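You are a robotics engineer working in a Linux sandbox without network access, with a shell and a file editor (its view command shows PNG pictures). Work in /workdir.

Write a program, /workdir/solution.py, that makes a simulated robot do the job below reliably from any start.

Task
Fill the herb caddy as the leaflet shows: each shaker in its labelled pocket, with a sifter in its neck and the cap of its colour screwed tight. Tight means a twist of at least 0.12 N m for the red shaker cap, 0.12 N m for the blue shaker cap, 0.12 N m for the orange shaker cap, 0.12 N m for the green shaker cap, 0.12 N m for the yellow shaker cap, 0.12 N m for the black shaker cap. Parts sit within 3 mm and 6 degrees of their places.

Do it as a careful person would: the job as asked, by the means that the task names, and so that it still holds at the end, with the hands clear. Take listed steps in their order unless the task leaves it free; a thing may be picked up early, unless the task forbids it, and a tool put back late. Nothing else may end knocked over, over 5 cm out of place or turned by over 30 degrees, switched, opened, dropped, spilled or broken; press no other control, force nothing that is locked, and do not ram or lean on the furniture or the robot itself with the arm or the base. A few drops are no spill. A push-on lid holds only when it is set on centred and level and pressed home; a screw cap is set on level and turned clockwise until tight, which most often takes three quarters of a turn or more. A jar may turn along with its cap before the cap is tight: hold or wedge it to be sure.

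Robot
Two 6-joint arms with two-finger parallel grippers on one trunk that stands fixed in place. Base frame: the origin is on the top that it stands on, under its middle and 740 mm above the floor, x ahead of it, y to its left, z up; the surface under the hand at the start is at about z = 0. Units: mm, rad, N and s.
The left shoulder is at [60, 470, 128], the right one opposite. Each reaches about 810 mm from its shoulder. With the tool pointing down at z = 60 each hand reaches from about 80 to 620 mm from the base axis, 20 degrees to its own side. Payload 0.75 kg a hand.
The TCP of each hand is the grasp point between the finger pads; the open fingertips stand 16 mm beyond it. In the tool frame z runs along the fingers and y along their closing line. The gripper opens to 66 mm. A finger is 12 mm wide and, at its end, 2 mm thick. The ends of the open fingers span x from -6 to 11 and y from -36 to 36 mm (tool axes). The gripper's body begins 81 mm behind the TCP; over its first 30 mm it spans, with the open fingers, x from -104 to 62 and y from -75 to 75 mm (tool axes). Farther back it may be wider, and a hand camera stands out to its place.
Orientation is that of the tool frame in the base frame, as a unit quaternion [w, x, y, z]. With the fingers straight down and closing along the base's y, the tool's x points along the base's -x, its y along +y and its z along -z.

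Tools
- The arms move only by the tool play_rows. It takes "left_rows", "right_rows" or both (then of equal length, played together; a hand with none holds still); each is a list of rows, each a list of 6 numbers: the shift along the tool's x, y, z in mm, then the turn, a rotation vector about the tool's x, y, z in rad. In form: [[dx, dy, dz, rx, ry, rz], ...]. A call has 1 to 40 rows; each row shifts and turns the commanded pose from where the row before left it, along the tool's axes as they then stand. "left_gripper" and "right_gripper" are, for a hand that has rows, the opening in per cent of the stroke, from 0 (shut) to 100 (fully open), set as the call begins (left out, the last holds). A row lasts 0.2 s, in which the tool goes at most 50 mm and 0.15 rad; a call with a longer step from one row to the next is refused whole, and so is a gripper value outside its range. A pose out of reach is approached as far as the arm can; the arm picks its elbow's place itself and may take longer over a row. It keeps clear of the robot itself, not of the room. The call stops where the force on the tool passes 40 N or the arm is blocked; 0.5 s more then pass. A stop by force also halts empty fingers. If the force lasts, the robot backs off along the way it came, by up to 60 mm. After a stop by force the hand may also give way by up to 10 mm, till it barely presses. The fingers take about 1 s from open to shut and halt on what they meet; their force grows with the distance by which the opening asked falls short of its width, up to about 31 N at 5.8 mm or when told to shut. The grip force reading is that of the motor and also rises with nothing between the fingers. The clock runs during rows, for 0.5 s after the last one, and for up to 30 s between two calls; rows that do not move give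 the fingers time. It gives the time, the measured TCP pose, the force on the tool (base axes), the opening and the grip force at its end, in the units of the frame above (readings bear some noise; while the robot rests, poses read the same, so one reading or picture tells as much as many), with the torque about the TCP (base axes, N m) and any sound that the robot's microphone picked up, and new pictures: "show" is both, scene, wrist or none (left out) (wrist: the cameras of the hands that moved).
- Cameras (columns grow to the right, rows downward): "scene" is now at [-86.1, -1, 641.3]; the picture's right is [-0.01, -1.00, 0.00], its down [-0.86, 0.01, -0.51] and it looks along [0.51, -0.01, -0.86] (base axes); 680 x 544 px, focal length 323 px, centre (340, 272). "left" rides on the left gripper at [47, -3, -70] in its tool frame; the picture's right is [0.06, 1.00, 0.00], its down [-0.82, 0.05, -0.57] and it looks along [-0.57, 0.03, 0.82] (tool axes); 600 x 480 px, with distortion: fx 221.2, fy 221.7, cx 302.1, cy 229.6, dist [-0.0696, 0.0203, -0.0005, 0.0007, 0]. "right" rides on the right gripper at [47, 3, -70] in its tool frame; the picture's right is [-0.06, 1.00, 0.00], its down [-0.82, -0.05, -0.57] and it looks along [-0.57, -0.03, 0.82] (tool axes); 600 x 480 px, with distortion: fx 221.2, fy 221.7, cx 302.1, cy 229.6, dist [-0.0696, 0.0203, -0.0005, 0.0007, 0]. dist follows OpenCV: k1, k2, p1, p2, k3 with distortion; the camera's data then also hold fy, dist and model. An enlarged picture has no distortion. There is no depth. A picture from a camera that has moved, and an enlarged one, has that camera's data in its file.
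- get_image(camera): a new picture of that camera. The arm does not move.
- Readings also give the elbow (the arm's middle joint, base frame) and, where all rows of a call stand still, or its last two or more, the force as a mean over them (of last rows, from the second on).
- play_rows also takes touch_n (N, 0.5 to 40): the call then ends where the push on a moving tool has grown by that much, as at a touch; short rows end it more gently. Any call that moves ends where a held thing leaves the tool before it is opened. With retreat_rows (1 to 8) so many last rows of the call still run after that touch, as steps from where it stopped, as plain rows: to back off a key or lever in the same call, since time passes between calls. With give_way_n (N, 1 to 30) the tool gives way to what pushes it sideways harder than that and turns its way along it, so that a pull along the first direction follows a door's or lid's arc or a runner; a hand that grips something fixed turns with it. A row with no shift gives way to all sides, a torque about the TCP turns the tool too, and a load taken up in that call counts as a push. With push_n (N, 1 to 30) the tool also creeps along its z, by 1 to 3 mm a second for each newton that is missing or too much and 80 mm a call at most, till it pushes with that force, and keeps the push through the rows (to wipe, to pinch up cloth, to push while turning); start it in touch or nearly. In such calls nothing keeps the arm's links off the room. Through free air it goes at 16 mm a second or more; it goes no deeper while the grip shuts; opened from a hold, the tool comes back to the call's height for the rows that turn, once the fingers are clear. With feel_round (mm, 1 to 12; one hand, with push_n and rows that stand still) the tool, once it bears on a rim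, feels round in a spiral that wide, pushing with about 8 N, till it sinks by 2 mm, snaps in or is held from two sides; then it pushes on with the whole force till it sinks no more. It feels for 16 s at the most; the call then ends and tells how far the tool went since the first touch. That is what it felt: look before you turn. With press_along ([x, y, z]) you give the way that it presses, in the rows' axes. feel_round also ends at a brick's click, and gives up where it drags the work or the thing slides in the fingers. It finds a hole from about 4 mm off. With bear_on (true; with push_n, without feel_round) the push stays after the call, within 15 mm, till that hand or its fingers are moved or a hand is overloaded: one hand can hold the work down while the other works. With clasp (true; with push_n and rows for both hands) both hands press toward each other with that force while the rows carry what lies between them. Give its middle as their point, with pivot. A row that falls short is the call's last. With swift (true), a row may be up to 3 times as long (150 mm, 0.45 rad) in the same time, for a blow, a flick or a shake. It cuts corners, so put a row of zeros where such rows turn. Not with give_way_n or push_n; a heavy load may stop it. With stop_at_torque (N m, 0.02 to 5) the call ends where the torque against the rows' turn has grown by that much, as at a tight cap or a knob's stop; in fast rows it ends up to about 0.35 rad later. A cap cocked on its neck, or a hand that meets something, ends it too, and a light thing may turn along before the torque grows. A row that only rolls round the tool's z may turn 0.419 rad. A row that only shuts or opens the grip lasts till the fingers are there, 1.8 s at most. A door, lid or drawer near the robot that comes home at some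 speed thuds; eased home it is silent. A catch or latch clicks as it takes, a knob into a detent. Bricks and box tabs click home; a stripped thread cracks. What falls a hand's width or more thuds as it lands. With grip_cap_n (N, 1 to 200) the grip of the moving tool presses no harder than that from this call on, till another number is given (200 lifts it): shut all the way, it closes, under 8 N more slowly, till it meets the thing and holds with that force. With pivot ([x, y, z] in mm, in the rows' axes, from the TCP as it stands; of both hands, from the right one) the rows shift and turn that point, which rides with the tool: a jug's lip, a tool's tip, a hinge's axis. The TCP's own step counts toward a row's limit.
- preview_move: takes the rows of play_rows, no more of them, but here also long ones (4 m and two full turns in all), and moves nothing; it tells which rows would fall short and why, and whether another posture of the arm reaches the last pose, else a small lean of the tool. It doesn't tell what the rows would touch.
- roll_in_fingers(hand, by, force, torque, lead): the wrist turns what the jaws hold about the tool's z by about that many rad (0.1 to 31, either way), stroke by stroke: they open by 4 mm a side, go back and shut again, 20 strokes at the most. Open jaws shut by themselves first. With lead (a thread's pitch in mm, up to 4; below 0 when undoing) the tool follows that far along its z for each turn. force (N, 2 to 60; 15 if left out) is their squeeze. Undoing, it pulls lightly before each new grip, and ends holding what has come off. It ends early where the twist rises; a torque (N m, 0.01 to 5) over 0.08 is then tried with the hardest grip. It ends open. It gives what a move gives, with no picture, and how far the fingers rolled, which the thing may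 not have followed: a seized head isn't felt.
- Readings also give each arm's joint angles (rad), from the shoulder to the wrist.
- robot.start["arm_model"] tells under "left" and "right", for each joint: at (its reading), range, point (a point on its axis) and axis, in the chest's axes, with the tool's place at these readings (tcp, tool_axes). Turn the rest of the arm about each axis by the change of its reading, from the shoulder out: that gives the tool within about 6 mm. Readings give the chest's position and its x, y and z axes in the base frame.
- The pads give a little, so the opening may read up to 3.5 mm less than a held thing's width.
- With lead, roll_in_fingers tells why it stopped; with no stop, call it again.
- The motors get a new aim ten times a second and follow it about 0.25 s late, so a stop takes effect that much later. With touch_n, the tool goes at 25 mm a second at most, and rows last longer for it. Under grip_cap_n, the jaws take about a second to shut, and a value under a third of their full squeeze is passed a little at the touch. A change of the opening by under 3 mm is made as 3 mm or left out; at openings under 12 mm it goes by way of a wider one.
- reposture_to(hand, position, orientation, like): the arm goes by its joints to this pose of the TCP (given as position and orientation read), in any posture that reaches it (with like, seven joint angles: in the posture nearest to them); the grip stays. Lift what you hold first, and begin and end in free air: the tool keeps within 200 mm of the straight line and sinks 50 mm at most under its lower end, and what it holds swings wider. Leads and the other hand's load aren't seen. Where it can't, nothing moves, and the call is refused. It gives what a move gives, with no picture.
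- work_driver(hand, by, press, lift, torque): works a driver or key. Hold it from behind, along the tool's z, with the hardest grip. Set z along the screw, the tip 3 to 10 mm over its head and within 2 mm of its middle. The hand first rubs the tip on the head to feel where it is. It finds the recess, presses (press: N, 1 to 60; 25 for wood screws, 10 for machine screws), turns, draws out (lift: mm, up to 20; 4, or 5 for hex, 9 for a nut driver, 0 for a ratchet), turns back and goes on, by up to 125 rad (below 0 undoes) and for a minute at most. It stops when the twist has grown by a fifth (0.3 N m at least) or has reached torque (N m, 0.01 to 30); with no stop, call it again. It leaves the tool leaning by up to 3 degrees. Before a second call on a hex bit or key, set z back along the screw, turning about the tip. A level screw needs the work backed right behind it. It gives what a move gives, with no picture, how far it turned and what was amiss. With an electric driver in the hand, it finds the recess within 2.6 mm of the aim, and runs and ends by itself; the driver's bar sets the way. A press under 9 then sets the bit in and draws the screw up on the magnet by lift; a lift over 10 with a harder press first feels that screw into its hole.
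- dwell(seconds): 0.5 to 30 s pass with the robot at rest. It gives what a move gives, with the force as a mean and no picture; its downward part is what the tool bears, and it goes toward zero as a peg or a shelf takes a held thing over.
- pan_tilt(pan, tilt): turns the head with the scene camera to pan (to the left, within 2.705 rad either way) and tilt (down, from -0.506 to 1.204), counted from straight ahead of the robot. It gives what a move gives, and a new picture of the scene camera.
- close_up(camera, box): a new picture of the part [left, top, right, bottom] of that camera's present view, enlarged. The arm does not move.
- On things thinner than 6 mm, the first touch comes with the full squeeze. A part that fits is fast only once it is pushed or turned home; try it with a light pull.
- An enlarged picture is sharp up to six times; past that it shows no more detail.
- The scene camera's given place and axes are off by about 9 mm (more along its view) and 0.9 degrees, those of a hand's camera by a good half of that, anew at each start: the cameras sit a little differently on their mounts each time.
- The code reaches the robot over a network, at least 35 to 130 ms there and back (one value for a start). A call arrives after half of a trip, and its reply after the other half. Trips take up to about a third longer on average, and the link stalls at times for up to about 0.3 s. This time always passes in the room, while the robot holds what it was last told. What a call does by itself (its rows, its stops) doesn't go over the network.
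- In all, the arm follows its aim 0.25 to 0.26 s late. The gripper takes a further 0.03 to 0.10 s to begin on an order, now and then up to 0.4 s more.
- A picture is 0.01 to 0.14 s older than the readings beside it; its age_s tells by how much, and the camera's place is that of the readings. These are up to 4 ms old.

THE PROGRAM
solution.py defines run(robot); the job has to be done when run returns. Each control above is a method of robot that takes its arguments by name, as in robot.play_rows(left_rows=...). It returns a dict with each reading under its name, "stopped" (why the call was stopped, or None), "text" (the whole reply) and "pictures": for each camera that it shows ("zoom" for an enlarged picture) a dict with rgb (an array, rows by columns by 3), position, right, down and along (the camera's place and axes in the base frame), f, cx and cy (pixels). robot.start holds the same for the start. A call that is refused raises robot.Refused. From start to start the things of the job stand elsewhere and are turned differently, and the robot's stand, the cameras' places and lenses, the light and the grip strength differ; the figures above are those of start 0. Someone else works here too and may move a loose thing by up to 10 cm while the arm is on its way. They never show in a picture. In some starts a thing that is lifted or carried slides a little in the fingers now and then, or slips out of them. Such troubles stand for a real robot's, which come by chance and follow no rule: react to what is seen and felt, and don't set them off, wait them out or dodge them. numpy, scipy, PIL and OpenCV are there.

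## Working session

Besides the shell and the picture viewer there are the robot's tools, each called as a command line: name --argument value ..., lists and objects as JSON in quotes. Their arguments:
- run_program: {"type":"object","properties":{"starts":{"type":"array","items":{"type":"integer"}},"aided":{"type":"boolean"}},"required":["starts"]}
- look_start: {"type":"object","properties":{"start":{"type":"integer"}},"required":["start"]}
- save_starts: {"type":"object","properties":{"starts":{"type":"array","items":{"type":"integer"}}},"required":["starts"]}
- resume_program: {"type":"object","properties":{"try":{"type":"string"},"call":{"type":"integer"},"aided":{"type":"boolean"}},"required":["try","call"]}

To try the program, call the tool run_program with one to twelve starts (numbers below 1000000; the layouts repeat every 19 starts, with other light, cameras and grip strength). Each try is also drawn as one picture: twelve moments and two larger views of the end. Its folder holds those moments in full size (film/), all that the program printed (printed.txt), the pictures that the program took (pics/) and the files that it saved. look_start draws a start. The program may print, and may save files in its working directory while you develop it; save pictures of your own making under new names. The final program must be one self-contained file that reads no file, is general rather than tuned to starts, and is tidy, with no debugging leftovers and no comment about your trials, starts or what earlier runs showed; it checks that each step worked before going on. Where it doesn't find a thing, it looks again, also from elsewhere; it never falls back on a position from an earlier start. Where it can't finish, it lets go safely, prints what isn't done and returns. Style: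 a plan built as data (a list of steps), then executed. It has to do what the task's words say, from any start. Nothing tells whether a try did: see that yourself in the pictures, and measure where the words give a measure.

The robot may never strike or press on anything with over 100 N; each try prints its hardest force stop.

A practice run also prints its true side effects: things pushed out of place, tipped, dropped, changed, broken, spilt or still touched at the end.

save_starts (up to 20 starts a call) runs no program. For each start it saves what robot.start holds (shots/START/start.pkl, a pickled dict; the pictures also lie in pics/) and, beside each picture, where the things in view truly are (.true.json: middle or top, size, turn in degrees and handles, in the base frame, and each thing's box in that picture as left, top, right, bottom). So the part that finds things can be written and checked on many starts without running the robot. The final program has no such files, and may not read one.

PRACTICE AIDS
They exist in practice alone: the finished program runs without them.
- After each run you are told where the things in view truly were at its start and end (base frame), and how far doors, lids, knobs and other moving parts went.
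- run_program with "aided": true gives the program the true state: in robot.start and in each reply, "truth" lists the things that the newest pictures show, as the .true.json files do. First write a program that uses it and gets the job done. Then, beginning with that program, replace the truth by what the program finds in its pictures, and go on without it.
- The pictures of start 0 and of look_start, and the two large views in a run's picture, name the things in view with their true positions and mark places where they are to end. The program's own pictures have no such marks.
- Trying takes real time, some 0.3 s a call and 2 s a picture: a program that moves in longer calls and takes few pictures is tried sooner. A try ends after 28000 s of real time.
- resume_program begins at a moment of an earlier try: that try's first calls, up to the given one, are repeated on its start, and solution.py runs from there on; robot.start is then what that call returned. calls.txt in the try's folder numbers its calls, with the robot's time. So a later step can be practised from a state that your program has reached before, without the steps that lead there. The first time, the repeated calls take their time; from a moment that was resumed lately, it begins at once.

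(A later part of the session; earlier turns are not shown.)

```bash
cd /workdir && cat src/p2_vision.py
```

```text
# ------------------------------------------------------------------ pictures

TABLE_RGB = np.array([200.0, 175.0, 135.0])
# hue, its tolerance, least saturation
TINTS = {"red": (0, 10, 0.42), "orange": (25, 7, 0.58), "yellow": (51, 7, 0.55),
         "green": (128, 26, 0.25), "blue": (218, 16, 0.42)}


def hsv_of(rgb):
    flat = np.ascontiguousarray(rgb, np.float32).reshape(1, -1, 3) / 255
    return np.moveaxis(cv2.cvtColor(flat, cv2.COLOR_RGB2HSV).reshape(np.shape(rgb)), -1, 0)


def likeness(kind, rgb):
    """How much each colour is of a kind, from 0 to 1."""
    if kind == "any":
        return np.ones(np.shape(rgb)[:-1])
    if kind.startswith("not "):
        return 1 - likeness(kind[4:], rgb)
    hue, saturation, value = hsv_of(rgb)

    def near(middle, tolerance):
        return ramp(-np.abs(wrapped(hue - middle, 360)), -1.6 * tolerance, -0.8 * tolerance)

    if kind == "black":
        return ramp(-value, -0.5, -0.4) * ramp(-saturation * value, -0.13, -0.09)
    if kind == "white":
        return ramp(-saturation, -0.25, -0.15) * ramp(value, 0.2, 0.3)
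    if kind == "table":
        return np.maximum(likeness("wood", rgb), ramp(value, 0.86, 0.92) * ramp(-saturation, -0.3, -0.2))
    if kind == "wood":
        return (near(38, 11) * ramp(saturation, 0.13, 0.2) * ramp(-saturation, -0.72, -0.62)
                * ramp(value, 0.25, 0.35))
    middle, tolerance, least = TINTS[kind]
    return near(middle, tolerance) * ramp(saturation, least - 0.05, least + 0.08) * ramp(value, 0.1, 0.16)


def meeting(inner, outer, within, beyond):
    """How well the colours on the two sides of an edge are of the kinds expected there."""
    if inner in ("dark", "bright"):
        rise = np.log((beyond.mean(-1) + 8) / (within.mean(-1) + 8))
        return ramp(rise if inner == "dark" else -rise, 0.05, 0.3)
    return likeness(inner, within) * likeness(outer, beyond)


def balanced(rgb, gains=(1, 1, 1)):
    """A picture times its gains, in which overexposed wood and orange have their red back."""
    red, green, blue = np.moveaxis(np.asarray(rgb, np.float32) * np.asarray(gains, np.float32), -1, 0)
    hue = np.where(blue > 0.55 * green, 40, np.where(green - blue < 0.72 * (red - blue), 27, 60))
    restored = np.maximum(red, blue + (green - blue) * 60 / hue).astype(np.float32)
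    return np.stack([np.where(rgb[..., 0] >= 244, restored, red), green, blue], -1)


def balance_of(rgb):
    """The gains that give the wood in a picture its standard colour; None if little wood shows."""
    some = balanced(rgb[::4, ::4])
    hue, saturation, value = hsv_of(some)
    wood = (hue > 20) & (hue < 70) & (saturation > 0.1) & (saturation < 0.55) & (value > 0.3) & (some[..., 1] < 250)
    return TABLE_RGB / np.median(some[wood], 0) if wood.mean() > 0.06 else None


def camera_pose(picture):
    u, _, v = np.linalg.svd(np.array([picture["right"], picture["down"], picture["along"]], float).T)
    return pose(u @ v, picture["position"])


class View:
    """A colour-balanced picture, its camera's pose, and a mask of what is known to be in the way."""

    def __init__(self, picture, camera, gains):
        self.image = balanced(picture["rgb"], gains)
        glare = ramp(picture["rgb"].min(2, keepdims=True).astype(np.float32), 205, 240)
        self.image += glare * (self.image.max(2, keepdims=True) - self.image)
        self.focal = np.array([picture["f"], picture.get("fy", picture["f"])], float)
        self.centre = np.array([picture["cx"], picture["cy"]], float) - 0.5
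        self.distortion = picture.get("dist")
        self.camera = camera
        self.size = np.array(self.image.shape[1::-1])
        self.clear = np.ones(self.image.shape[:2], np.float32)
        self.maps = {}

    def pixels_of(self, local):
        """Pixels of points given in the camera's frame."""
        flat = local[..., :2] / np.maximum(local[..., 2:], 1.0)
        if self.distortion is not None:
            k1, k2, p1, p2, k3 = self.distortion
            x, y = np.moveaxis(np.clip(flat, -4, 4), -1, 0)
            r2 = np.minimum(x * x + y * y, 4.5)
            k = 1 + r2 * (k1 + r2 * (k2 + r2 * k3))
            flat = np.stack([x * k + 2 * p1 * x * y + p2 * (r2 + 2 * x * x),
                             y * k + p1 * (r2 + 2 * y * y) + 2 * p2 * x * y], -1)
        return np.clip(flat * self.focal + self.centre, -20000, 20000)

    def pixels(self, points):
        return self.pixels_of(carried(inverse(self.camera), points))

    def sample(self, pixels, image=None):
        image = self.image if image is None else image
        flat = pixels.reshape(-1, 2).astype(np.float32)
        rows = np.vstack([flat, np.zeros((512 - len(flat) % 512, 2), np.float32)]).reshape(-1, 512, 2)
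        values = cv2.remap(image, rows, None, cv2.INTER_LINEAR, borderMode=cv2.BORDER_CONSTANT)
        return values.reshape((-1,) + image.shape[2:])[:len(flat)].reshape(pixels.shape[:-1] + image.shape[2:])

    def share(self, kind, points):
        """How much the picture shows this kind of colour at each point."""
        if kind not in self.maps:
            self.maps[kind] = likeness(kind, cv2.GaussianBlur(self.image, (0, 0), 0.7)).astype(np.float32)
        pixels = self.pixels(points)
        return self.sample(pixels, self.maps[kind]) * self.sample(pixels, self.clear)

    def shows(self, points):
        return self.sample(self.pixels(points), self.clear) > 0.99

    def without(self, bodies):
        """The same view with convex bodies, each given by points, masked."""
        view = copy.copy(self)
        view.clear = self.clear.copy()
        for points in bodies:
            local = carried(inverse(self.camera), points)
            if local[:, 2].min() > 3:
                hull = cv2.convexHull(np.round(self.pixels_of(local)).astype(np.int32))
                cv2.fillConvexPoly(view.clear, hull, 0)
                cv2.polylines(view.clear, [hull], True, 0, 5)
        return view

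    def box_round(self, points):
        """The part of the picture that holds these points, as close_up takes it."""
        pixels = self.pixels(points).reshape(-1, 2)
        low, high = np.clip(pixels.min(0), 0, self.size - 20), np.clip(pixels.max(0), 20, self.size)
        return [int(low[0]), int(low[1]), int(np.ceil(high[0])), int(np.ceil(high[1]))]


# ------------------------------------------------------------------ outlines

# Points on an edge, its direction there, a direction to its outer side, the colours on both sides,
# and how many pixels from the edge these are read at least.
Edge = namedtuple("Edge", "points along out inner outer margin", defaults=[1.5])


def circle(radius, z, count=40):
    out = heading(np.arange(count) * 2 * np.pi / count)
    return radius * out + z * UP, out


def rounded_square(half, corner, z):
    """Points round a square with round corners, and their outward normals."""
    straight = half - corner
    bend = heading(np.radians([15, 35, 55, 75]))
    side = np.array([[half, y, 0] for y in np.linspace(-straight, straight, 11)])
    points = np.vstack([side, [straight, straight, 0] + corner * bend])
    out = np.vstack([np.tile([1.0, 0, 0], (len(side), 1)), bend])
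    quarters = [turn(k * np.pi / 2 * UP).T for k in range(4)]
    return np.vstack([points @ q for q in quarters]) + z * UP, np.vstack([out @ q for q in quarters])


def facing(points, out, eye):
    """The cosine between a wall's normal and the way to the eye."""
    way = eye - points
    return np.sum(out * way, 1) / np.linalg.norm(way, axis=1)


def flanks(points, out, eye, heights, inner, outer):
    """The two upright edges along which a wall of this cross-section ends for the eye."""
    across = np.cross(UP, eye) / max(np.hypot(*eye[:2]), 1e-6)
    way = points[:, :2] - eye[:2]
    angle = np.arctan2(way @ across[:2], way @ -eye[:2] / max(np.hypot(*eye[:2]), 1e-6))
    if np.ptp(angle) > 2.2:
        return []
    ends = [angle.argmin(), angle.argmax()]
    return [Edge(at_height(points[i], 0) + np.outer(heights, UP), np.tile(UP, (len(heights), 1)),
                 np.tile(out[i], (len(heights), 1)), inner, outer) for i in ends]


def caddy_outline(eye, colour=None):
    edges = []
    for name, pocket in POCKETS.items():
        rim = ([(x, s * LABEL_HALF[1], 0, s) for s in (-1, 1) for x in np.linspace(-26, 26, 14)]
               + [(s * LABEL_HALF[0], y, s, 0) for s in (-1, 1) for y in np.linspace(-6, 6, 6)])
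        rim = np.array(rim, float)
        out = at_height(rim[:, 2:], 0)
        edges.append(Edge(at_height(rim[:, :2] + pocket + LABEL_SHIFT, CADDY_TOP),
                          np.cross(UP, out), out, name, "wood", 2.0))
    return edges


def shaker_outline(eye, colour):
    """The band's edges where it faces the eye, and the herbs: their top from above, their foot from the side."""
    sides = ("dark", "bright") if colour == "black" else (colour, "not " + colour)
    points, out = rounded_square(SHAKER_HALF, SHAKER_CORNER, 0)
    along = np.cross(UP, out)
    edges = flanks(points, out, eye, np.linspace(BAND[0] + 3, BAND[1] - 3, 8), *sides)
    for z, way in zip(BAND, (-UP, UP)):
        seen = facing(points + z * UP, out, eye) > 0.1
        edges.append(Edge(points[seen] + z * UP, along[seen], np.tile(way, (seen.sum(), 1)), *sides))
    if eye[2] - HERB_TOP < 0.6 * np.hypot(*eye[:2]):
        points = rounded_square(HERB_HALF, HERB_CORNER, HERB_FOOT)[0]
        seen = facing(points, out, eye) * np.sign(eye[2] - HERB_FOOT) > 0.1
        sides = ("dark", "bright") if colour == "black" else ("any", "any")
        return [*edges, *flanks(points, out, eye, np.linspace(HERB_FOOT + 3, BAND[0] - 3, 6), *sides),
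                Edge(points[seen], along[seen], np.tile(-UP, (seen.sum(), 1)), *sides)]
    seen = np.abs(facing(points + BAND[1] * UP, out, eye) + 0.14) < 0.14
    edges.append(Edge(points[seen] + BAND[1] * UP, along[seen], out[seen], "dark", "bright"))
    points, out = rounded_square(HERB_HALF, HERB_CORNER, HERB_TOP)
    seen = facing(points, out, eye) > -0.25
    return edges + [Edge(points[seen], along[seen], out[seen], "bright", "dark")]


def ring(radius, z, count, seen, rise, inner, outer):
    """The part of a circle that `seen` picks by its points and normals; `rise` tips its outer side up."""
    points, out = circle(radius, z, count)
    picked = seen(points, out)
    return Edge(points[picked], np.cross(UP, out[picked]), out[picked] + rise * UP, inner, outer)


def rim_outline(eye, radius, top, bevel, inner, outer, count):
    """A disc's bevelled rim: its silhouette, and the bevel's lower edge where the wall faces the eye."""
    if eye[2] < top:
        return [ring(radius - bevel / 2, top - bevel / 4, count, lambda *wall: facing(*wall, eye) > 0.05, 1, inner, outer)]
    rim, out = circle(radius, top - bevel, count)
    near = facing(rim, out, eye)
    rim += np.where(facing(rim, out + UP, eye)[:, None] < 0, bevel * (UP - out), 0)
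    return [Edge(rim[seen], np.cross(UP, out[seen]), way[seen], inner, beyond)
            for seen, way, beyond in ((near < 0, out, outer), (near > 0.08, out - UP, "any"))]


def underside_outline(eye, radius, z, count, inner, outer):
    """The silhouette of a disc's lower edge."""
    side = np.sign(eye[2] - z)
    return ring(radius, z, count, lambda *wall: side * facing(*wall, eye) > 0.05, -1, inner, outer)


def mouth_outline(eye, radius, count):
    """The edge between a hollow's shadow and the bright rim round it, if the eye looks into it."""
    return ring(radius, 0, count, lambda points, out: points[:, 2] > eye[2], 0, "dark", "bright")


def sifter_outline(eye, colour=None):
    points, out = circle(HOLE_RADIUS, SIFTER_TOP - PLATE * (eye[2] < SIFTER_TOP), 10)
    points = (np.vstack([np.zeros(3), circle(HOLE_RING, 0, 6)[0]])[:, None] + points).reshape(-1, 3)
    out = np.tile(out, (7, 1))
    edges = rim_outline(eye, SIFTER_RADIUS, SIFTER_TOP, SIFTER_BEVEL, "white", "any", 32)
    if eye[2] - SIFTER_TOP > 0.4 * np.hypot(*eye[:2]):
        return [Edge(points, np.cross(UP, out), out, "any", "white"), *edges]
    seen = apart(points + (eye - points) * points[:, 2:] / np.maximum(points[:, 2:] - eye[2], 1), np.zeros(2)) < PLUG_BORE - 1
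    return [Edge(points[seen], np.cross(UP, out[seen]), out[seen], "any", "white"), *edges,
            underside_outline(eye, SIFTER_RADIUS, PLUG_TOP, 32, "white", "any"),
            underside_outline(eye, PLUG_RADIUS, 0, 32, "white", "any"), mouth_outline(eye, PLUG_BORE, 32)]


def cap_outline(eye, colour):
    """At its foot a cap's wall mirrors what it stands on, so any colour will do there."""
    sides = (colour, "not " + colour)
    return [*flanks(*circle(CAP_RADIUS, 0, 72), eye, np.linspace(3, CAP_TOP - 4, 6), *sides),
            underside_outline(eye, CAP_RADIUS, 0.9, 72, "any", sides[1]), mouth_outline(eye, CAP_BORE, 48),
            *rim_outline(eye, CAP_RADIUS, CAP_TOP, CAP_BEVEL, *sides, 72)]


Kind = namedtuple("Kind", "outline top width symmetry")
KINDS = {"caddy": Kind(caddy_outline, CADDY_TOP, 2 * CADDY_HALF[0], 2 * np.pi),
         "shaker": Kind(shaker_outline, SHAKER_TOP, 2 * SHAKER_HALF, np.pi / 2),
         "sifter": Kind(sifter_outline, SIFTER_TOP, 2 * SIFTER_RADIUS, np.pi / 3),
         "cap": Kind(cap_outline, CAP_TOP, 2 * CAP_RADIUS, None)}


def body_of(kind):
    """Points that span a thing, in its own frame."""
    if kind == "caddy":
        return np.vstack([at_height(grid([-1, 1], [-1, 1]).reshape(-1, 2) * CADDY_HALF, z) for z in (0, CADDY_TOP)])
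    if kind == "shaker":
        return np.vstack([rounded_square(SHAKER_HALF, SHAKER_CORNER, z)[0] for z in (0, 64)]
                         + [circle(18, SHAKER_TOP, 16)[0]])
    if kind == "sifter":
        return np.vstack([circle(PLUG_RADIUS, 0, 24)[0]] + [circle(SIFTER_RADIUS, z, 24)[0] for z in (PLUG_TOP, SIFTER_TOP)])
    return np.vstack([circle(CAP_RADIUS, z, 24)[0] for z in (0, CAP_TOP)])


# ------------------------------------------------------------------ fitting an outline

# seen: the share of the edge points in view that were found; count: how many that is;
# firmness: the information that the picture gave on a nudge of the pose.
Fit = namedtuple("Fit", "pose seen count firmness")


def trace(view, T, edge, reach):
    """Looks across an edge, `reach` mm to each side, for where its two colours meet."""
    points = carried(T, edge.points)
    here = view.pixels(points)
    along = view.pixels(points + 0.1 * edge.along @ T[:3, :3].T) - here
    normal = along[:, ::-1] * [1, -1] / (np.linalg.norm(along, axis=1, keepdims=True) + 1e-9)
    normal *= np.sign(np.sum(normal * (view.pixels(points + 0.1 * edge.out @ T[:3, :3].T) - here), 1))[:, None]
    scale = view.focal[0] / max(np.mean(carried(inverse(view.camera), points)[:, 2]), 20.0)
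    span = max(reach * scale, 1.5)
    step = max(0.5, span / 24)
    side = int(np.ceil(max(edge.margin, 0.45 * scale) / step))
    half = int(np.ceil(span / step))
    offsets = step * np.arange(-half - side - 2, half + side + 3)
    across = here[:, None] + offsets[None, :, None] * normal[:, None]
< truncated lines 298-301 >
             * clear[:, at - side] * clear[:, at + side]
             * (change[:, at] >= change[:, at - 1]) * (change[:, at] >= change[:, at + 1]))
    jump = np.linalg.norm(colours[:, at + side] - colours[:, at - side], axis=2)
    score = merit * np.minimum(jump, 50) * (1 - 0.5 * (offsets[at] / (span + step)) ** 2)
    best, rows = score.argmax(1), np.arange(len(points))
    peak = at[best][:, None] + np.arange(-2, 3)
    weight = change[rows[:, None], peak] ** 2 + 1e-6
    offset = np.sum(weight * offsets[peak], 1) / weight.sum(1)
    found = (merit[rows, best] > 0.25) & (jump[rows, best] > 10)
    middle = len(offsets) // 2
    visible = clear[:, middle - side] & clear[:, middle + side]
    return here + offset[:, None] * normal, normal, found, visible, np.full(len(points), scale)


def fit_outline(view, kind, colour, guess, doubt, reaches):
    """Fits a thing's pose to its edges, looking for them ever nearer to where they are expected.

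    doubt gives how far the pose may lie from the guess, as a nudge in the thing's own frame.
    """
    T, prior = guess, np.diag(1 / np.asarray(doubt, float) ** 2)
    for reach in reaches:
        edges = KINDS[kind].outline(carried(inverse(T), view.camera[:3, 3]), colour)
        traces = [(edge.points,) + trace(view, T, edge, reach) for edge in edges if len(edge.points)]
        points, target, normal, found, visible, scale = (np.concatenate(part) for part in zip(*traces))
        if found.sum() < 8:
            return Fit(guess, 0.0, 0, np.zeros((6, 6)))

        def misses(at):
            return np.sum((target - view.pixels(carried(at, points))) * normal, 1)

        for _ in range(3):
            miss = misses(T)
            steps = np.diag([0.02] * 3 + [0.0004] * 3)
            slope = np.stack([(miss - misses(T @ nudge(step))) / step.sum() for step in steps], 1)
            noise = np.maximum(0.4, 0.12 * scale)
            spread = max(1.0, 1.2 * np.median(np.abs(miss / noise)[found]))
            weight = found / (1 + (miss / noise / spread / 2.5) ** 2) ** 2 / (noise * spread) ** 2
            weight *= min(1.0, 40 / found.sum())
            firmness = slope.T @ (slope * weight[:, None])
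            pull = prior @ nudge_of(inverse(guess) @ T)
            T = T @ nudge(np.linalg.solve(firmness + prior, slope.T @ (weight * miss) - pull))
    good = found & (np.abs(misses(T)) < np.maximum(0.9, 0.45 * scale))
    return Fit(T, good.sum() / max(visible.sum(), good.sum(), 1), int(good.sum()), firmness)


# ------------------------------------------------------------------ finding things

def peaks(score, places, least, spacing, most):
    """The indices of the best scores that lie at least `spacing` apart."""
    order = np.argsort(-score, axis=None)[:4000]
    order = order[score.ravel()[order] > least]
    flat, chosen = places.reshape(-1, places.shape[-1]), []
    while len(order) and len(chosen) < most:
        chosen.append(order[0])
        order = order[np.hypot(*(flat[order, :2] - flat[order[0], :2]).T) > spacing]
    return chosen


def spot_caddy(view, colour, low, high, foot):
    """Rough poses of the caddy: where labels of the right colours lie in bare wood."""
    cell, border = 2, 70
    places = grid(np.arange(low[0] - cell * border, high[0] + cell * border, cell),
                  np.arange(low[1] - cell * border, high[1] + cell * border, cell))
    maps = {kind: cv2.blur(view.share(kind, at_height(places, foot + CADDY_TOP)), (3, 3)) for kind in (*POCKETS, "wood")}
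    inner = places[border:-border, border:-border]

    def layer(kind, offset):
        i, j = border + np.round(offset / cell).astype(int)
        return maps[kind][i:i + inner.shape[0], j:j + inner.shape[1]]

    yaws = np.radians(np.arange(0, 360, 4))
    scores = []
    for yaw in yaws:
        rotation, score = turn(yaw * UP)[:2, :2], 0
        for name, pocket in POCKETS.items():
            for x in (-22, 0, 22):
                middle = pocket + LABEL_SHIFT + [x, 0]
                ink = sum(layer(name, rotation @ (middle + [0, y])) for y in (-5, 5))
                wood = np.minimum(*(layer("wood", rotation @ (middle + [0, y])) for y in (-11, 11)))
                score = score + ink * (0.2 + wood)
        scores.append(score)
    best, score = np.argmax(scores, 0), np.max(scores, 0)
    return [standing(at_height(inner.reshape(-1, 2)[i], foot), yaws[best.ravel()[i]])
            for i in peaks(score, inner, max(2.0, 0.6 * score.max()), 30, 3)]


def spot_shaker(view, colour, low, high, foot):
    """Rough poses of a shaker: where its band shows on the faces that are turned to the camera."""
    places = at_height(grid(np.arange(low[0], high[0], 3), np.arange(low[1], high[1], 3)).reshape(-1, 2), foot)
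    way = view.camera[:3, 3] - places
    front = places + SHAKER_HALF * heading(np.arctan2(way[:, 1], way[:, 0]))
    places = places[sum(view.share(colour, front + z * UP) for z in (BAND[0] + 4, BAND[1] - 4)) > 1]
    if not len(places):
        return []
    yaws = np.radians(np.arange(0, 90, 10))
    points, out = (part[::2] for part in rounded_square(SHAKER_HALF, SHAKER_CORNER, 0))
    herbs = 0.5 if colour == "black" else -1
    layers = ((BAND[0] - 4, herbs), (BAND[0] + 3, 1), (BAND[1] - 3, 1), (BAND[1] + 5, herbs))
    scores = []
    for yaw in yaws:
        wall, normal = (part @ turn(yaw * UP).T for part in (points, out))
        wall = places[:, None] + wall
        way = view.camera[:3, 3] - wall - np.mean(BAND) * UP
        slant = np.sum(way * normal, 2) / np.linalg.norm(way, axis=2)
        front, behind = ramp(slant, 0.05, 0.4), slant < 0.1
        band = sum(weight * view.share(colour, wall + z * UP) for z, weight in layers)
        beyond = 1 - view.share("not " + colour, wall + 4 * normal + BAND[1] * UP)
        scores.append(np.sum(band * front, 1) / (front.sum(1) + 1) / (2 + max(2 * herbs, 0))
                      - np.sum(beyond * behind, 1) / (behind.sum(1) + 1))
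    best, score = np.argmax(scores, 0), np.max(scores, 0)
    return [standing(places[i], yaws[best[i]] + twist) for i in peaks(score, places, 0.2, 6, 8) for twist in (0, np.pi / 4)]


def spot_sifter(view, colour, low, high, foot):
    """Rough poses of sifters: where the pattern of holes shows in white."""
    cell, half = 0.7, 17
    places = grid(np.arange(low[0] - 12, high[0] + 12, cell), np.arange(low[1] - 12, high[1] + 12, cell))
    points = at_height(places, foot + SIFTER_TOP)
    rgb = cv2.GaussianBlur(view.sample(view.pixels(points)), (0, 0), 0.6)
    plate = cv2.medianBlur(np.clip(0.8 * rgb, 0, 255).astype(np.uint8), 13)
    spots = np.minimum(np.linalg.norm(0.8 * rgb - plate, axis=2), 40).astype(np.float32)
    patch = grid(*[cell * np.arange(-half, half + 1)] * 2)
    yaws = np.radians(np.arange(0, 60, 7.5))
    scores = []
    for yaw in yaws:
        holes = np.vstack([np.zeros(3), HOLE_RING * heading(yaw + np.arange(6) * np.pi / 3)])[:, :2]
        pattern = 1 - ramp(np.linalg.norm(patch[:, :, None] - holes, axis=3).min(2), 1.3, 3.0)
        scores.append(cv2.matchTemplate(spots, pattern.astype(np.float32), cv2.TM_CCOEFF_NORMED))
    inner = np.s_[half:-half, half:-half]
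    white = cv2.blur(view.share("white", points), (2 * half, 2 * half))[inner]
    best, score = np.argmax(scores, 0), np.max(scores, 0) * ramp(white, 0.3, 0.55)
    return [standing(at_height(places[inner].reshape(-1, 2)[i], foot), yaws[best.ravel()[i]])
            for i in peaks(score, places[inner], 0.5, 25, 12)]


def spot_cap(view, colour, low, high, foot):
    """Rough poses of a cap: where a disc of its colour ends on the side away from the camera."""
    places = at_height(grid(np.arange(low[0], high[0], 2), np.arange(low[1], high[1], 2)).reshape(-1, 2), foot)
    places = places[view.share(colour, places + CAP_TOP * UP) > 0.5]
    if not len(places):
        return []
    disc = np.vstack([circle(18, CAP_TOP, 16)[0], circle(9, CAP_TOP, 6)[0]])
    away = places - view.camera[:3, 3]
    beyond = 26 * heading(np.arctan2(away[:, 1], away[:, 0])[:, None] + np.radians(np.arange(-100, 101, 20)))
    score = (view.share(colour, places[:, None] + disc).mean(1)
             - view.share(colour, places[:, None] + beyond + CAP_TOP * UP).mean(1))
    return [standing(places[i]) for i in peaks(score, places, 0.5, 25, 4)]


SPOTTERS = {"caddy": spot_caddy, "shaker": spot_shaker, "sifter": spot_sifter, "cap": spot_cap}
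LEAST_SEEN = {"caddy": 0.45, "shaker": 0.48, "sifter": 0.6, "cap": 0.45}
CLEARLY_SEEN = {"shaker": 0.62, "sifter": 0.85, "cap": 0.8}
# A thing that slants by more than this has fallen over.
LEANING = 0.45


def find(view, kind, colour, low, high, doubt, foot=2.0, guess=None):
    """Fits of the things of this kind that stand between two corners, the clearest first.

    A guess is tried as well, and gives the height and the tilt that the fits are drawn to.
    """
    reaches = (1.5, 1.2, 1, 0.8) if kind == "sifter" else (5, 4, 3, 2, 1.2, 0.8)
    roughs = [] if guess is not None and slant_of(guess) > LEANING else SPOTTERS[kind](view, colour, low, high, foot)
    if guess is not None:
        roughs = [guess] + [like(guess, rough, KINDS[kind].symmetry) for rough in roughs]
    fits = [fit_outline(view, kind, colour, rough, doubt, reaches) for rough in roughs]
    return sorted((fit for fit in fits if fit.seen >= LEAST_SEEN[kind] and fit.count >= 20), key=clarity, reverse=True)


def clarity(fit):
    return fit.seen * np.sqrt(fit.count)


def backing(fit):
    return fit.seen * fit.count


def like(guess, rough, symmetry):
    """The guess, moved to a rough place and turned to the nearest match of its heading."""
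    twist = wrapped(yaw_of(rough) - yaw_of(guess), symmetry) if symmetry else 0.0
    return pose(guess[:3, :3] @ turn(twist * UP), at_height(rough[:3, 3], guess[2, 3]))


def find_near(view, kind, colour, guess, within, doubt):
    """The clearest fit of a thing that is thought to be within some mm of a pose, or None."""
    place = guess[:3, 3]
    fits = find(view, kind, colour, place[:2] - within, place[:2] + within, doubt, place[2], guess)
    return fits[0] if fits else None


# ------------------------------------------------------------------ things that have fallen over

SLANTS = {"shaker": (20, 45, 70, 90, 110), "sifter": (25, 55, 90, 125, 155, 180), "cap": (25, 55, 90, 125, 155, 180)}


def middle_of(kind, T):
    return carried(T, KINDS[kind].top / 2 * UP)


def bottom_of(kind, T):
    return carried(T, body_of(kind))[:, 2].min()


def resting(kind, rotation, place, floor):
    """The pose of a thing, so turned, with its middle over a place and its lowest point on a floor."""
    T = pose(rotation)
    return pose(rotation, at_height(place - middle_of(kind, T), floor - bottom_of(kind, T)))


def agreement(view, kind, colour, T, shifts):
    """How well the picture shows a thing's outline at this pose, for each of some shifts."""
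    scores = []
    for edge in KINDS[kind].outline(carried(inverse(T), view.camera[:3, 3]), colour):
        within, beyond = (view.pixels(carried(T, edge.points + side * edge.out) + shifts[:, None]) for side in (-2, 2))
        if len(edge.points):
            within, beyond, clear = view.sample(within), view.sample(beyond), view.sample(within, view.clear)
            jump = ramp(np.linalg.norm(within - beyond, axis=2), 10, 40)
            scores.append(clear * jump * meeting(edge.inner, edge.outer, within, beyond))
    return np.hstack(scores).mean(1)


def likeliest(view, kind, colour, roughs, within, step, count):
    """The rough poses that agree best with the picture, each at its best level shift."""
    shifts = at_height(grid(*[np.arange(-within, within + 0.1, step)] * 2).reshape(-1, 2), 0)
    scores = np.array([agreement(view, kind, colour, T, shifts) for T in roughs])
    return [shifted(roughs[k], shifts[scores[k].argmax()]) for k in np.argsort(-scores.max(1))[:count]]


def find_tipped(view, kind, colour, guess, within, doubt):
    """As find_near; but where that is not clear, it tries shifts of the guess, then also tips a disc to each side."""
    tips = np.vstack([slant * heading(np.arange(8) * np.pi / 4) for slant in (0.17, 0.34, 0.51)])
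    tipped = [guess @ about(KINDS[kind].top / 2 * UP, turn(tip)) for tip in tips]
    best = find_near(view, kind, colour, guess, within, doubt)
    for roughs, leeway in [([guess], doubt), (tipped, (3, 3, 3, 0.1, 0.1, 0.15))][:1 if kind == "shaker" else 2]:
        if best is None or best.seen < CLEARLY_SEEN[kind]:
            fit = max((fit_outline(view, kind, colour, rough, leeway, (2.5, 2, 1.5, 1.2, 1, 0.8))
                       for rough in likeliest(view, kind, colour, roughs, within, min(within / 6, 2), 8)), key=backing)
            if fit.seen >= CLEARLY_SEEN[kind] and backing(fit) > (20 if best is None else 1.1 * backing(best)):
                best = fit
    return best


def right_way_round(view, T):
    """A lying shaker's pose, or that pose turned end for end: its herbs reach on from the band to its foot."""
    front = heading(bearing(carried(inverse(T), view.camera[:3, 3])))

    def colours(offsets):
        spots = grid(np.arange(-12, 13, 2), np.mean(BAND) + np.asarray(offsets)).reshape(-1, 2)
        points = carried(T, 16 * front + spots[:, :1] * np.cross(UP, front) + spots[:, 1:] * UP)
        return np.log(view.sample(view.pixels(points)) + 10)

    def herb_share(side):
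        change = colours(side * np.arange(26, 34)) - np.median(colours([-18, -16, 16, 18]), 0)
        return np.mean(ramp(-np.linalg.norm(3 * change - 2 * change.mean(1, keepdims=True), axis=1), -0.4, -0.1))

    return T if herb_share(-1) > herb_share(1) else T @ about(np.mean(BAND) * UP, turn([np.pi, 0, 0]))


def find_fallen(view, kind, colour, low, high, doubt, foot=2.0):
    """Fits of things of this kind that lie or lean between two corners, the best backed first."""
    places = at_height(grid(np.arange(low[0], high[0], 3), np.arange(low[1], high[1], 3)), foot + KINDS[kind].top / 2)
    blots = cv2.blur(view.share(colour or "white", places), (9, 9))
    if kind == "sifter":
        grey = np.log(view.sample(view.pixels(places)).mean(-1) + 10)
        blots *= ramp(cv2.blur(np.abs(cv2.Laplacian(grey, -1)), (7, 7)), 0.0, 0.4)
    fits = []
    for i in peaks(blots, places, 0.3, 25, 8):
        for slant in np.radians(SLANTS[kind]):
            roughs = [resting(kind, turn(yaw * UP) @ turn([0, slant, 0]), places.reshape(-1, 3)[i], foot)
                      for yaw in np.radians(np.arange(0, 360 if np.sin(slant) > 0.1 else 60, 15))]
            for rough in likeliest(view, kind, colour, roughs, 15, 2.5, 3):
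                T = fit_outline(view, kind, colour, rough, doubt, (3, 2.5, 2)).pose
                T = right_way_round(view, T) if kind == "shaker" and slant_of(T) > 0.9 else T
                fits.append(fit_outline(view, kind, colour, T, doubt, (2, 1.5, 1.2, 0.8)))
    return sorted((fit for fit in fits if fit.seen >= 0.58 and fit.count >= 40), key=backing, reverse=True)
```

```bash
cd /workdir && cat src/p3_arm.py
```

```text
# ------------------------------------------------------------------ the arms

JOINTS = [0, 1, 3, 4, 5, 6]
DEAD_BAND = np.array([2.5, 12.5, 6.0, 3.0, 3.0, 2.5]) / 1000
USUAL_LAG = np.array([0.0, 2.0, -7.0, 0.0, 0.0, 0.0]) / 1000
LAG_PER_MM = np.array([0.0, -0.046, 0.0, 0.0, 0.0, 0.0]) / 1000
SCATTER = np.array([1.5, 3.0, 4.0, 2.0, 3.0, 2.5]) / 1000
STRAIGHT_ELBOW, WRIST_TO_TCP, FULL_REACH, FULL_ROLL = 0.3, 200.0, 590.0, 2.8
STROKE, TIP = 66.0, 16.0
# The noise of a read place over that of a read joint, in mm per rad.
FINENESS = 250.0
STILL = [0.0] * 6
SIGHT = np.array([-0.25, 0.0, 0.97])
# What an arm's readings may be off by: joint offsets, sag of shoulder and elbow with reach,
# a shift of the arm's foot, and a nudge of the camera on its mount.
ERROR_SIZES = np.array([0.03] * 6 + [0.015] * 2 + [12, 12, 6] + [4] * 3 + [0.008] * 3)


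def fingers(opening):
    """Convex pieces that cover both fingers as the hand's camera sees them, in the tool's frame."""
    pieces = ([(8.5, 0, 16), (8.5, 2.5, 16), (-2, 0, 16), (9, 23, -18), (-42, 14, -52)],
              [(9, 23, -18), (9, 110, -22), (-42, 14, -52), (-29, 13, -67), (9, 110, -67)])
    return [(np.array(piece) + [0, opening / 2, 0]) * [1, side, 1] for piece in pieces for side in (-1, 1)]


def hand(opening):
    """Points on the outside of the fingers and of the gripper's body, in the tool's frame."""
    profile = ((-3, 9, 2.5, 16), (-7, 9, 7, 8), (-12, 9, 12, 0), (-25, 9, 23, -18), (-30, 9, 45, -24))
    half = [(x, opening / 2 + y, z) for back, front, y, z in profile for x in (back, front)]
    half += [(62, 15, -60), (25, 75, -81), (-25, 75, -81), (-70, 30, -81), (-104, 25, -81), (-104, 0, -81)]
    half += [(x, 25, z) for x in (-60, 60) for z in (-125, -170)]
    return np.vstack([np.array(half) * [1, side, 1] for side in (-1, 1)])


def read_pose(reply, side):
    w, x, y, z = reply[side + "_orientation"]
    return pose(Rotation.from_quat([x, y, z, w]).as_matrix(), reply[side + "_position"])


class Chain:
    """An arm's kinematics, both as the motors read them and as they truly are."""

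    def __init__(self, start, side):
        model = {key: np.array(value) for key, value in start["arm_model"][side].items()}
        chest = pose(np.array(start["chest axes"], float).T, start["chest position"])
        self.zero, self.limits = model["at"][JOINTS], model["range"][JOINTS]
        self.limits[2, 0] = STRAIGHT_ELBOW
        self.points = carried(chest, model["point"][JOINTS])
        self.axes = model["axis"][JOINTS] @ chest[:3, :3].T
        self.axes /= np.linalg.norm(self.axes, axis=1, keepdims=True)
        self.home = chest @ pose(turn(turn_of(model["tool_axes"].T)), model["tcp"])
        self.shoulder = self.points[1]
        self.clockwise = np.sign(self.axes[5] @ self.home[:3, 2])
        self.mount = inverse(read_pose(start, side)) @ camera_pose(start["pictures"][side])
        self.errors = np.zeros(len(ERROR_SIZES))

    def forward(self, joints):
        """The tool's pose as it would be read, and its Jacobian."""
        T, points, axes = np.eye(4), [], []
        for rotation, point, axis in zip(turn(self.axes * (joints - self.zero)[:, None]), self.points, self.axes):
            points.append(carried(T, point))
            axes.append(T[:3, :3] @ axis)
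            T = T @ pose(rotation, point - rotation @ point)
        T = T @ self.home
        return T, np.hstack([np.cross(axes, T[:3, 3] - points), axes]).T

    def backward(self, target, joints):
        """The joints, nearest to the given ones, at which this pose would be read."""
        for _ in range(40):
            T, jacobian = self.forward(joints)
            step = np.linalg.lstsq(jacobian, way_between(T, target), rcond=None)[0]
            joints = np.clip(joints + step * min(1, 0.3 / (np.abs(step).max() + 1e-12)), *self.limits.T)
            if np.abs(step).max() < 1e-5:
                break
        return joints

    def offsets(self, place):
        reach = apart(place, self.shoulder) / 450 - 1
        return self.errors[:6] + reach * np.r_[0, self.errors[6:8], 0, 0, 0]

    def true_pose(self, joints):
        place = self.forward(joints + self.errors[:6])[0][:3, 3] + self.errors[8:11]
        return shifted(self.forward(joints + self.offsets(place))[0], self.errors[8:11])

    def joints_for(self, target, near):
        offsets = self.offsets(target[:3, 3])
        return self.backward(shifted(target, -self.errors[8:11]), near + offsets) - offsets

    def camera(self):
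        """The hand camera's pose in the tool's frame."""
        return self.mount @ nudge(self.errors[11:])

    def fit_errors(self, sightings, caddy):
        """Fits the errors to sightings of the caddy: (joints, its pose for the camera, firmness).

        Returns the worst miss that is left, in standard deviations.
        """
        slack = np.diag([0.25] * 3 + [0.0012] * 3) ** 2
        weights = [np.linalg.cholesky(np.linalg.inv(np.linalg.inv(firmness) + slack)).T for *_, firmness in sightings]

        def misses(scaled):
            self.errors = scaled * ERROR_SIZES
            view = self.camera()
            return np.concatenate([scaled] + [weight @ nudge_of(inverse(caddy) @ self.true_pose(joints) @ view @ seen)
                                              for weight, (joints, seen, _) in zip(weights, sightings)])

        best = least_squares(misses, self.errors / ERROR_SIZES, ftol=1e-4)
        return float(np.abs(misses(best.x)).max())

    def looking_at(self, point, distance, roll, lean=(0, 0)):
        """A tool pose within reach from which the camera sees this point clear of the fingers."""
        azimuth = bearing(np.asarray(point) - self.shoulder)
        for outward in np.arange(lean[0], 0.9, 0.01):
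            rotation = turn(azimuth * UP) @ turn([lean[1], -outward, 0]) @ turn(roll * UP) @ DOWN
            target = pose(rotation, point - rotation @ (self.mount[:3, 3] + distance * SIGHT))
            if self.stretch(target) <= FULL_REACH - 15:
                return target
        raise Trouble("that place cannot be looked at")

    def radius(self, places):
        return apart(places, self.shoulder + self.errors[8:11])

    def stretch(self, target):
        """How far the wrist is from the shoulder when the tool has this pose."""
        wrist = target[:3, 3] - WRIST_TO_TCP * target[:3, 2]
        return float(np.linalg.norm(wrist - self.shoulder - self.errors[8:11]))

    def within_reach(self, target, point=(0, 0, 0)):
        """The pose itself, or leant outward about a point of the tool as little as it takes to reach it."""
        axis = np.cross(heading(bearing(target[:3, 3] - self.shoulder)), UP)
        for lean in np.arange(0, 0.7, 0.005):
            leant = about(carried(target, point), turn(lean * axis)) @ target
            if self.stretch(leant) <= FULL_REACH:
                return leant
        raise Trouble("that place is out of reach")

    def polar(self, T):
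        """A pose as azimuth, radius, height, two tilts and roll: good numbers to interpolate."""
        azimuth = bearing(T[:3, 3] - self.shoulder)
        local = turn(-azimuth * UP) @ T[:3, :3]
        axis = np.cross(-UP, local[:, 2])
        tilt = axis * tilt_of(T) / max(np.linalg.norm(axis), 1e-9)
        return np.array([azimuth, apart(T[:3, 3], self.shoulder), T[2, 3], *tilt[:2], yaw_of(turn(-tilt) @ local)])

    def from_polar(self, numbers):
        azimuth, radius, z, *tilt, roll = numbers
        return pose(turn(azimuth * UP) @ turn([*tilt, 0]) @ turn(roll * UP) @ DOWN,
                    at_height(self.shoulder + radius * heading(azimuth), z))

    def roll_for(self, place, yaw):
        return wrapped(yaw - bearing(np.asarray(place) - self.shoulder))


class Arm:
    """Moves one hand to true poses, making up for the dead band of each joint."""

    def __init__(self, robot, side):
        self.robot, self.side = robot, side
        self.mirror = np.array([1, 1 if side == "left" else -1, 1])
        self.chain = Chain(robot.start, side)
        self.take(robot.start)
        self.aim = self.joints.copy()
        self.lag = USUAL_LAG.copy()
        self.lost = True
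        self.held = None
        self.gains = np.ones(3)
        self.lens = View(robot.start["pictures"][side], np.eye(4), self.gains)

    def take(self, reply):
        """Keeps a reply's readings; the TCP's place, which is read more finely, refines the joints."""
        joints = np.array(reply[self.side + "_joint angles"])[JOINTS]
        T, jacobian = self.chain.forward(joints)
        slope, miss = jacobian[:3], reply[self.side + "_position"] - T[:3, 3]
        self.joints = joints + slope.T @ np.linalg.solve(slope @ slope.T + FINENESS ** 2 * np.eye(3), miss)
        self.opening = reply[self.side + "_opening"]
        self.twist = -float(self.tool[:3, 2] @ reply[self.side + "_moment"])
        self.reply = reply
        return reply

    @property
    def tool(self):
        return self.chain.true_pose(self.joints)

    @property
    def wrist(self):
        """How far the wrist is rolled clockwise."""
        return self.chain.clockwise * self.joints[5]

    @property
    def load(self):
        """Points that span the held thing, in the tool's frame."""
        return carried(self.held.pose, body_of(self.held.kind))

    def look(self, points=None):
        """A picture of the hand's camera with the fingers masked; given points, a close-up of them."""
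        if points is None:
            picture = self.robot.get_image(camera=self.side)["pictures"][self.side]
            gains = balance_of(picture["rgb"])
            self.gains = self.gains if gains is None else gains
        else:
            self.lens.camera = self.tool @ self.chain.camera()
            picture = self.robot.close_up(camera=self.side, box=self.lens.box_round(points))["pictures"]["zoom"]
        view = View(picture, self.tool @ self.chain.camera(), self.gains)
        return view.without(carried(self.tool, piece) for piece in fingers(self.opening))

    def rows(self, rows, opening=None, **options):
        options[self.side + "_rows"] = [[float(value) for value in row] for row in rows]
        if opening is not None:
            options[self.side + "_gripper"] = float(np.clip(100 * opening / STROKE, 0, 100))
        return self.take(self.robot.play_rows(**options))

    def grip(self, opening):
        self.rows([STILL], opening)

    def relax(self):
        """Stops pressing on whatever the tool touches."""
        if self.lost:
            self.regain_aim()
        else:
            self.command([self.aim_for(self.joints)])

    def aim_for(self, joints):
        """The commanded joints under which the arm rests at these."""
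        return joints + self.lag + LAG_PER_MM * self.chain.radius(self.chain.forward(joints)[0][:3, 3])

    def roll(self, angle, step, pitch=0.0, **options):
        """Rolls the tool clockwise, by at most `step` a row, following a thread of this pitch."""
        count, ahead = max(int(np.ceil(abs(angle) / step)), 1), pitch * angle / (2 * np.pi)
        aim = self.aim + np.r_[np.zeros(5), self.chain.clockwise * angle]
        self.aim = self.chain.backward(self.chain.forward(aim)[0] @ pose(None, ahead * UP), aim)
        if self.rows([[0, 0, ahead / count, 0, 0, angle / count]] * count + [STILL], **options)["stopped"]:
            self.let_feel(self.reply)

    def let_feel(self, reply):
        """Takes the reply of a call in which the robot chose its own aim."""
        self.take(reply)
        self.aim, self.lost = self.aim_for(self.joints), True
        return reply

    def regain_aim(self):
        """Sets the commanded pose anew, since it drifts over many rows and the robot changes it at a stop."""
        aim = self.aim_for(self.joints)
        T = self.chain.forward(aim)[0]
        x, y, z, w = Rotation.from_matrix(T[:3, :3]).as_quat()
        self.lost = False
        with suppress(self.robot.Refused):
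            self.take(self.robot.reposture_to(hand=self.side, position=T[:3, 3].tolist(), orientation=[w, x, y, z],
                                              like=np.insert(aim, 2, 0).tolist()))
            self.aim = aim

    def command(self, aims, opening=None):
        """Leads the commanded joints through these aims; False if the robot stopped on the way."""
        rows = []
        for aim in aims:
            count = 1
            while True:
                poses = [self.chain.forward(joints)[0] for joints in np.linspace(self.aim, aim, count + 1)]
                steps = np.array([nudge_of(inverse(a) @ b) for a, b in zip(poses, poses[1:])])
                if (np.linalg.norm(steps.reshape(-1, 2, 3), axis=2) < [49, 0.148]).all():
                    break
                count += 1
            rows.extend(steps)
            self.aim = aim
        rows.append(STILL)
        for first in range(0, len(rows), 40):
            if self.rows(rows[first:first + 40], opening)["stopped"]:
                break
        if self.reply["stopped"] or np.abs(self.aim - self.joints).max() > 0.25:
            self.let_feel(self.reply)
            return False
        return True

    def follow(self, path, opening=None, free=True):
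        """Goes through joint values, each joint led by its lag and, while it moves, by its dead band."""
        if self.lost:
            self.regain_aim()
        aims, last, way = [], self.joints, np.zeros(6)
        for joints in path:
            moves = np.abs(joints - last) > 0.0008
            way = np.where(moves, np.sign(joints - last), way)
            last = np.where(moves, joints, last)
            aims.append(self.aim_for(last) + way * DEAD_BAND)
        done = self.command(aims, opening)
        if done and free:
            self.lag += np.clip(0.25 * (last - self.joints), -0.005, 0.005)
            self.lag = np.clip(self.lag, USUAL_LAG - 0.014, USUAL_LAG + 0.014)
        return done

    def path_through(self, targets, speed):
        """Joint values, one a row, for an eased move round the shoulder through these poses."""
        chain = self.chain
        keys = np.array([chain.polar(T) for T in [self.tool, *targets]])
        change = np.abs(np.diff(keys, axis=0))
        length = np.maximum(np.linalg.norm(change[:, :3] * [keys[:, 1].max(), 1, 1], axis=1) / speed,
                            (change[:, 0] + np.linalg.norm(change[:, 3:], axis=1)) / 0.14)
        path, joints = [], self.joints
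        for first, last, rows in zip(keys, keys[1:], length):
            count = int(np.ceil(1.3 * rows + 1e-6))
            shares = np.arange(1, count + 1) / count
            for share in shares - 0.045 * np.sin(2 * np.pi * shares):
                joints = chain.joints_for(chain.within_reach(chain.from_polar(first + share * (last - first))), joints)
                path.append(joints)
        return path

    def move(self, *targets, speed=45.0, opening=None, free=True):
        """Goes through these poses, at `speed` mm a row at most."""
        if not self.follow(self.path_through(targets, speed), opening, free) and free:
            raise Trouble(f"the {self.side} arm was stopped: {self.reply['stopped']}")

    def travel(self, target, height, opening=None):
        """Goes to a pose by way of a safe height."""
        here = self.tool
        over = [raised(T, height) for T in (here, target) if T[2, 3] < height - 3]
        near = apart(here[:3, 3], target[:3, 3]) < 12 and abs(wrapped(yaw_of(here) - yaw_of(target))) < 0.3
        if not near:
            self.regain_aim()
        self.move(*([] if near else over), target, opening=opening)

    def hinged(self, joints, rise):
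        """These joints, with the shoulder alone turned so that the tool rises by some mm."""
        return joints + np.eye(6)[1] * rise / self.chain.forward(joints)[1][2, 1]

    def over(self, target, rise):
        """The pose from which a dip of this depth leads to the target."""
        return self.chain.true_pose(self.hinged(self.chain.joints_for(target, self.joints), rise))

    def dip(self, depth):
        """Lowers the tool by the shoulder alone: with the other joints at rest it keeps its line best."""
        self.follow([self.hinged(self.joints, -depth * share) for share in (0.5, 1)], free=False)

    def settle(self, target, point=(0, 0, 0), level=0.8, upright=1.5, tries=8, free=True):
        """Small moves of few joints, till a point of the tool is at its place in the target pose."""
        weights = 1 / np.array([level, level, upright, 0.02, 0.02, 0.025])
        target = self.chain.within_reach(target, point)
        for left in range(tries, -1, -1):
            tool = self.tool
            miss = weights * way_between(tool @ pose(None, point), target @ pose(None, point))
            if max(np.hypot(*miss[:2]), np.hypot(*miss[3:5]), *np.abs(miss[[2, 5]])) < 1 + 0.1 * (tries - left):
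                return True
            if left:
                jacobian = self.chain.forward(self.joints)[1]
                jacobian[:3] += np.cross(jacobian[3:].T, tool[:3, :3] @ np.asarray(point, float)).T
                self.follow([self.joints + surest_step(jacobian * weights[:, None], miss)], free=free)
        return False


def surest_step(jacobian, miss):
    """The joint step that mends a miss best, given that each joint that moves stops a little off."""
    best, least = None, np.inf
    for count in range(1, 64):
        used = np.array([count >> i & 1 for i in range(6)], bool)
        step = np.zeros(6)
        step[used] = np.linalg.lstsq(jacobian[:, used], miss, rcond=None)[0]
        cost = np.sum((jacobian @ step - miss) ** 2) + np.sum((jacobian * used * SCATTER) ** 2)
        if cost < least:
            best, least = step, cost
    return best
```

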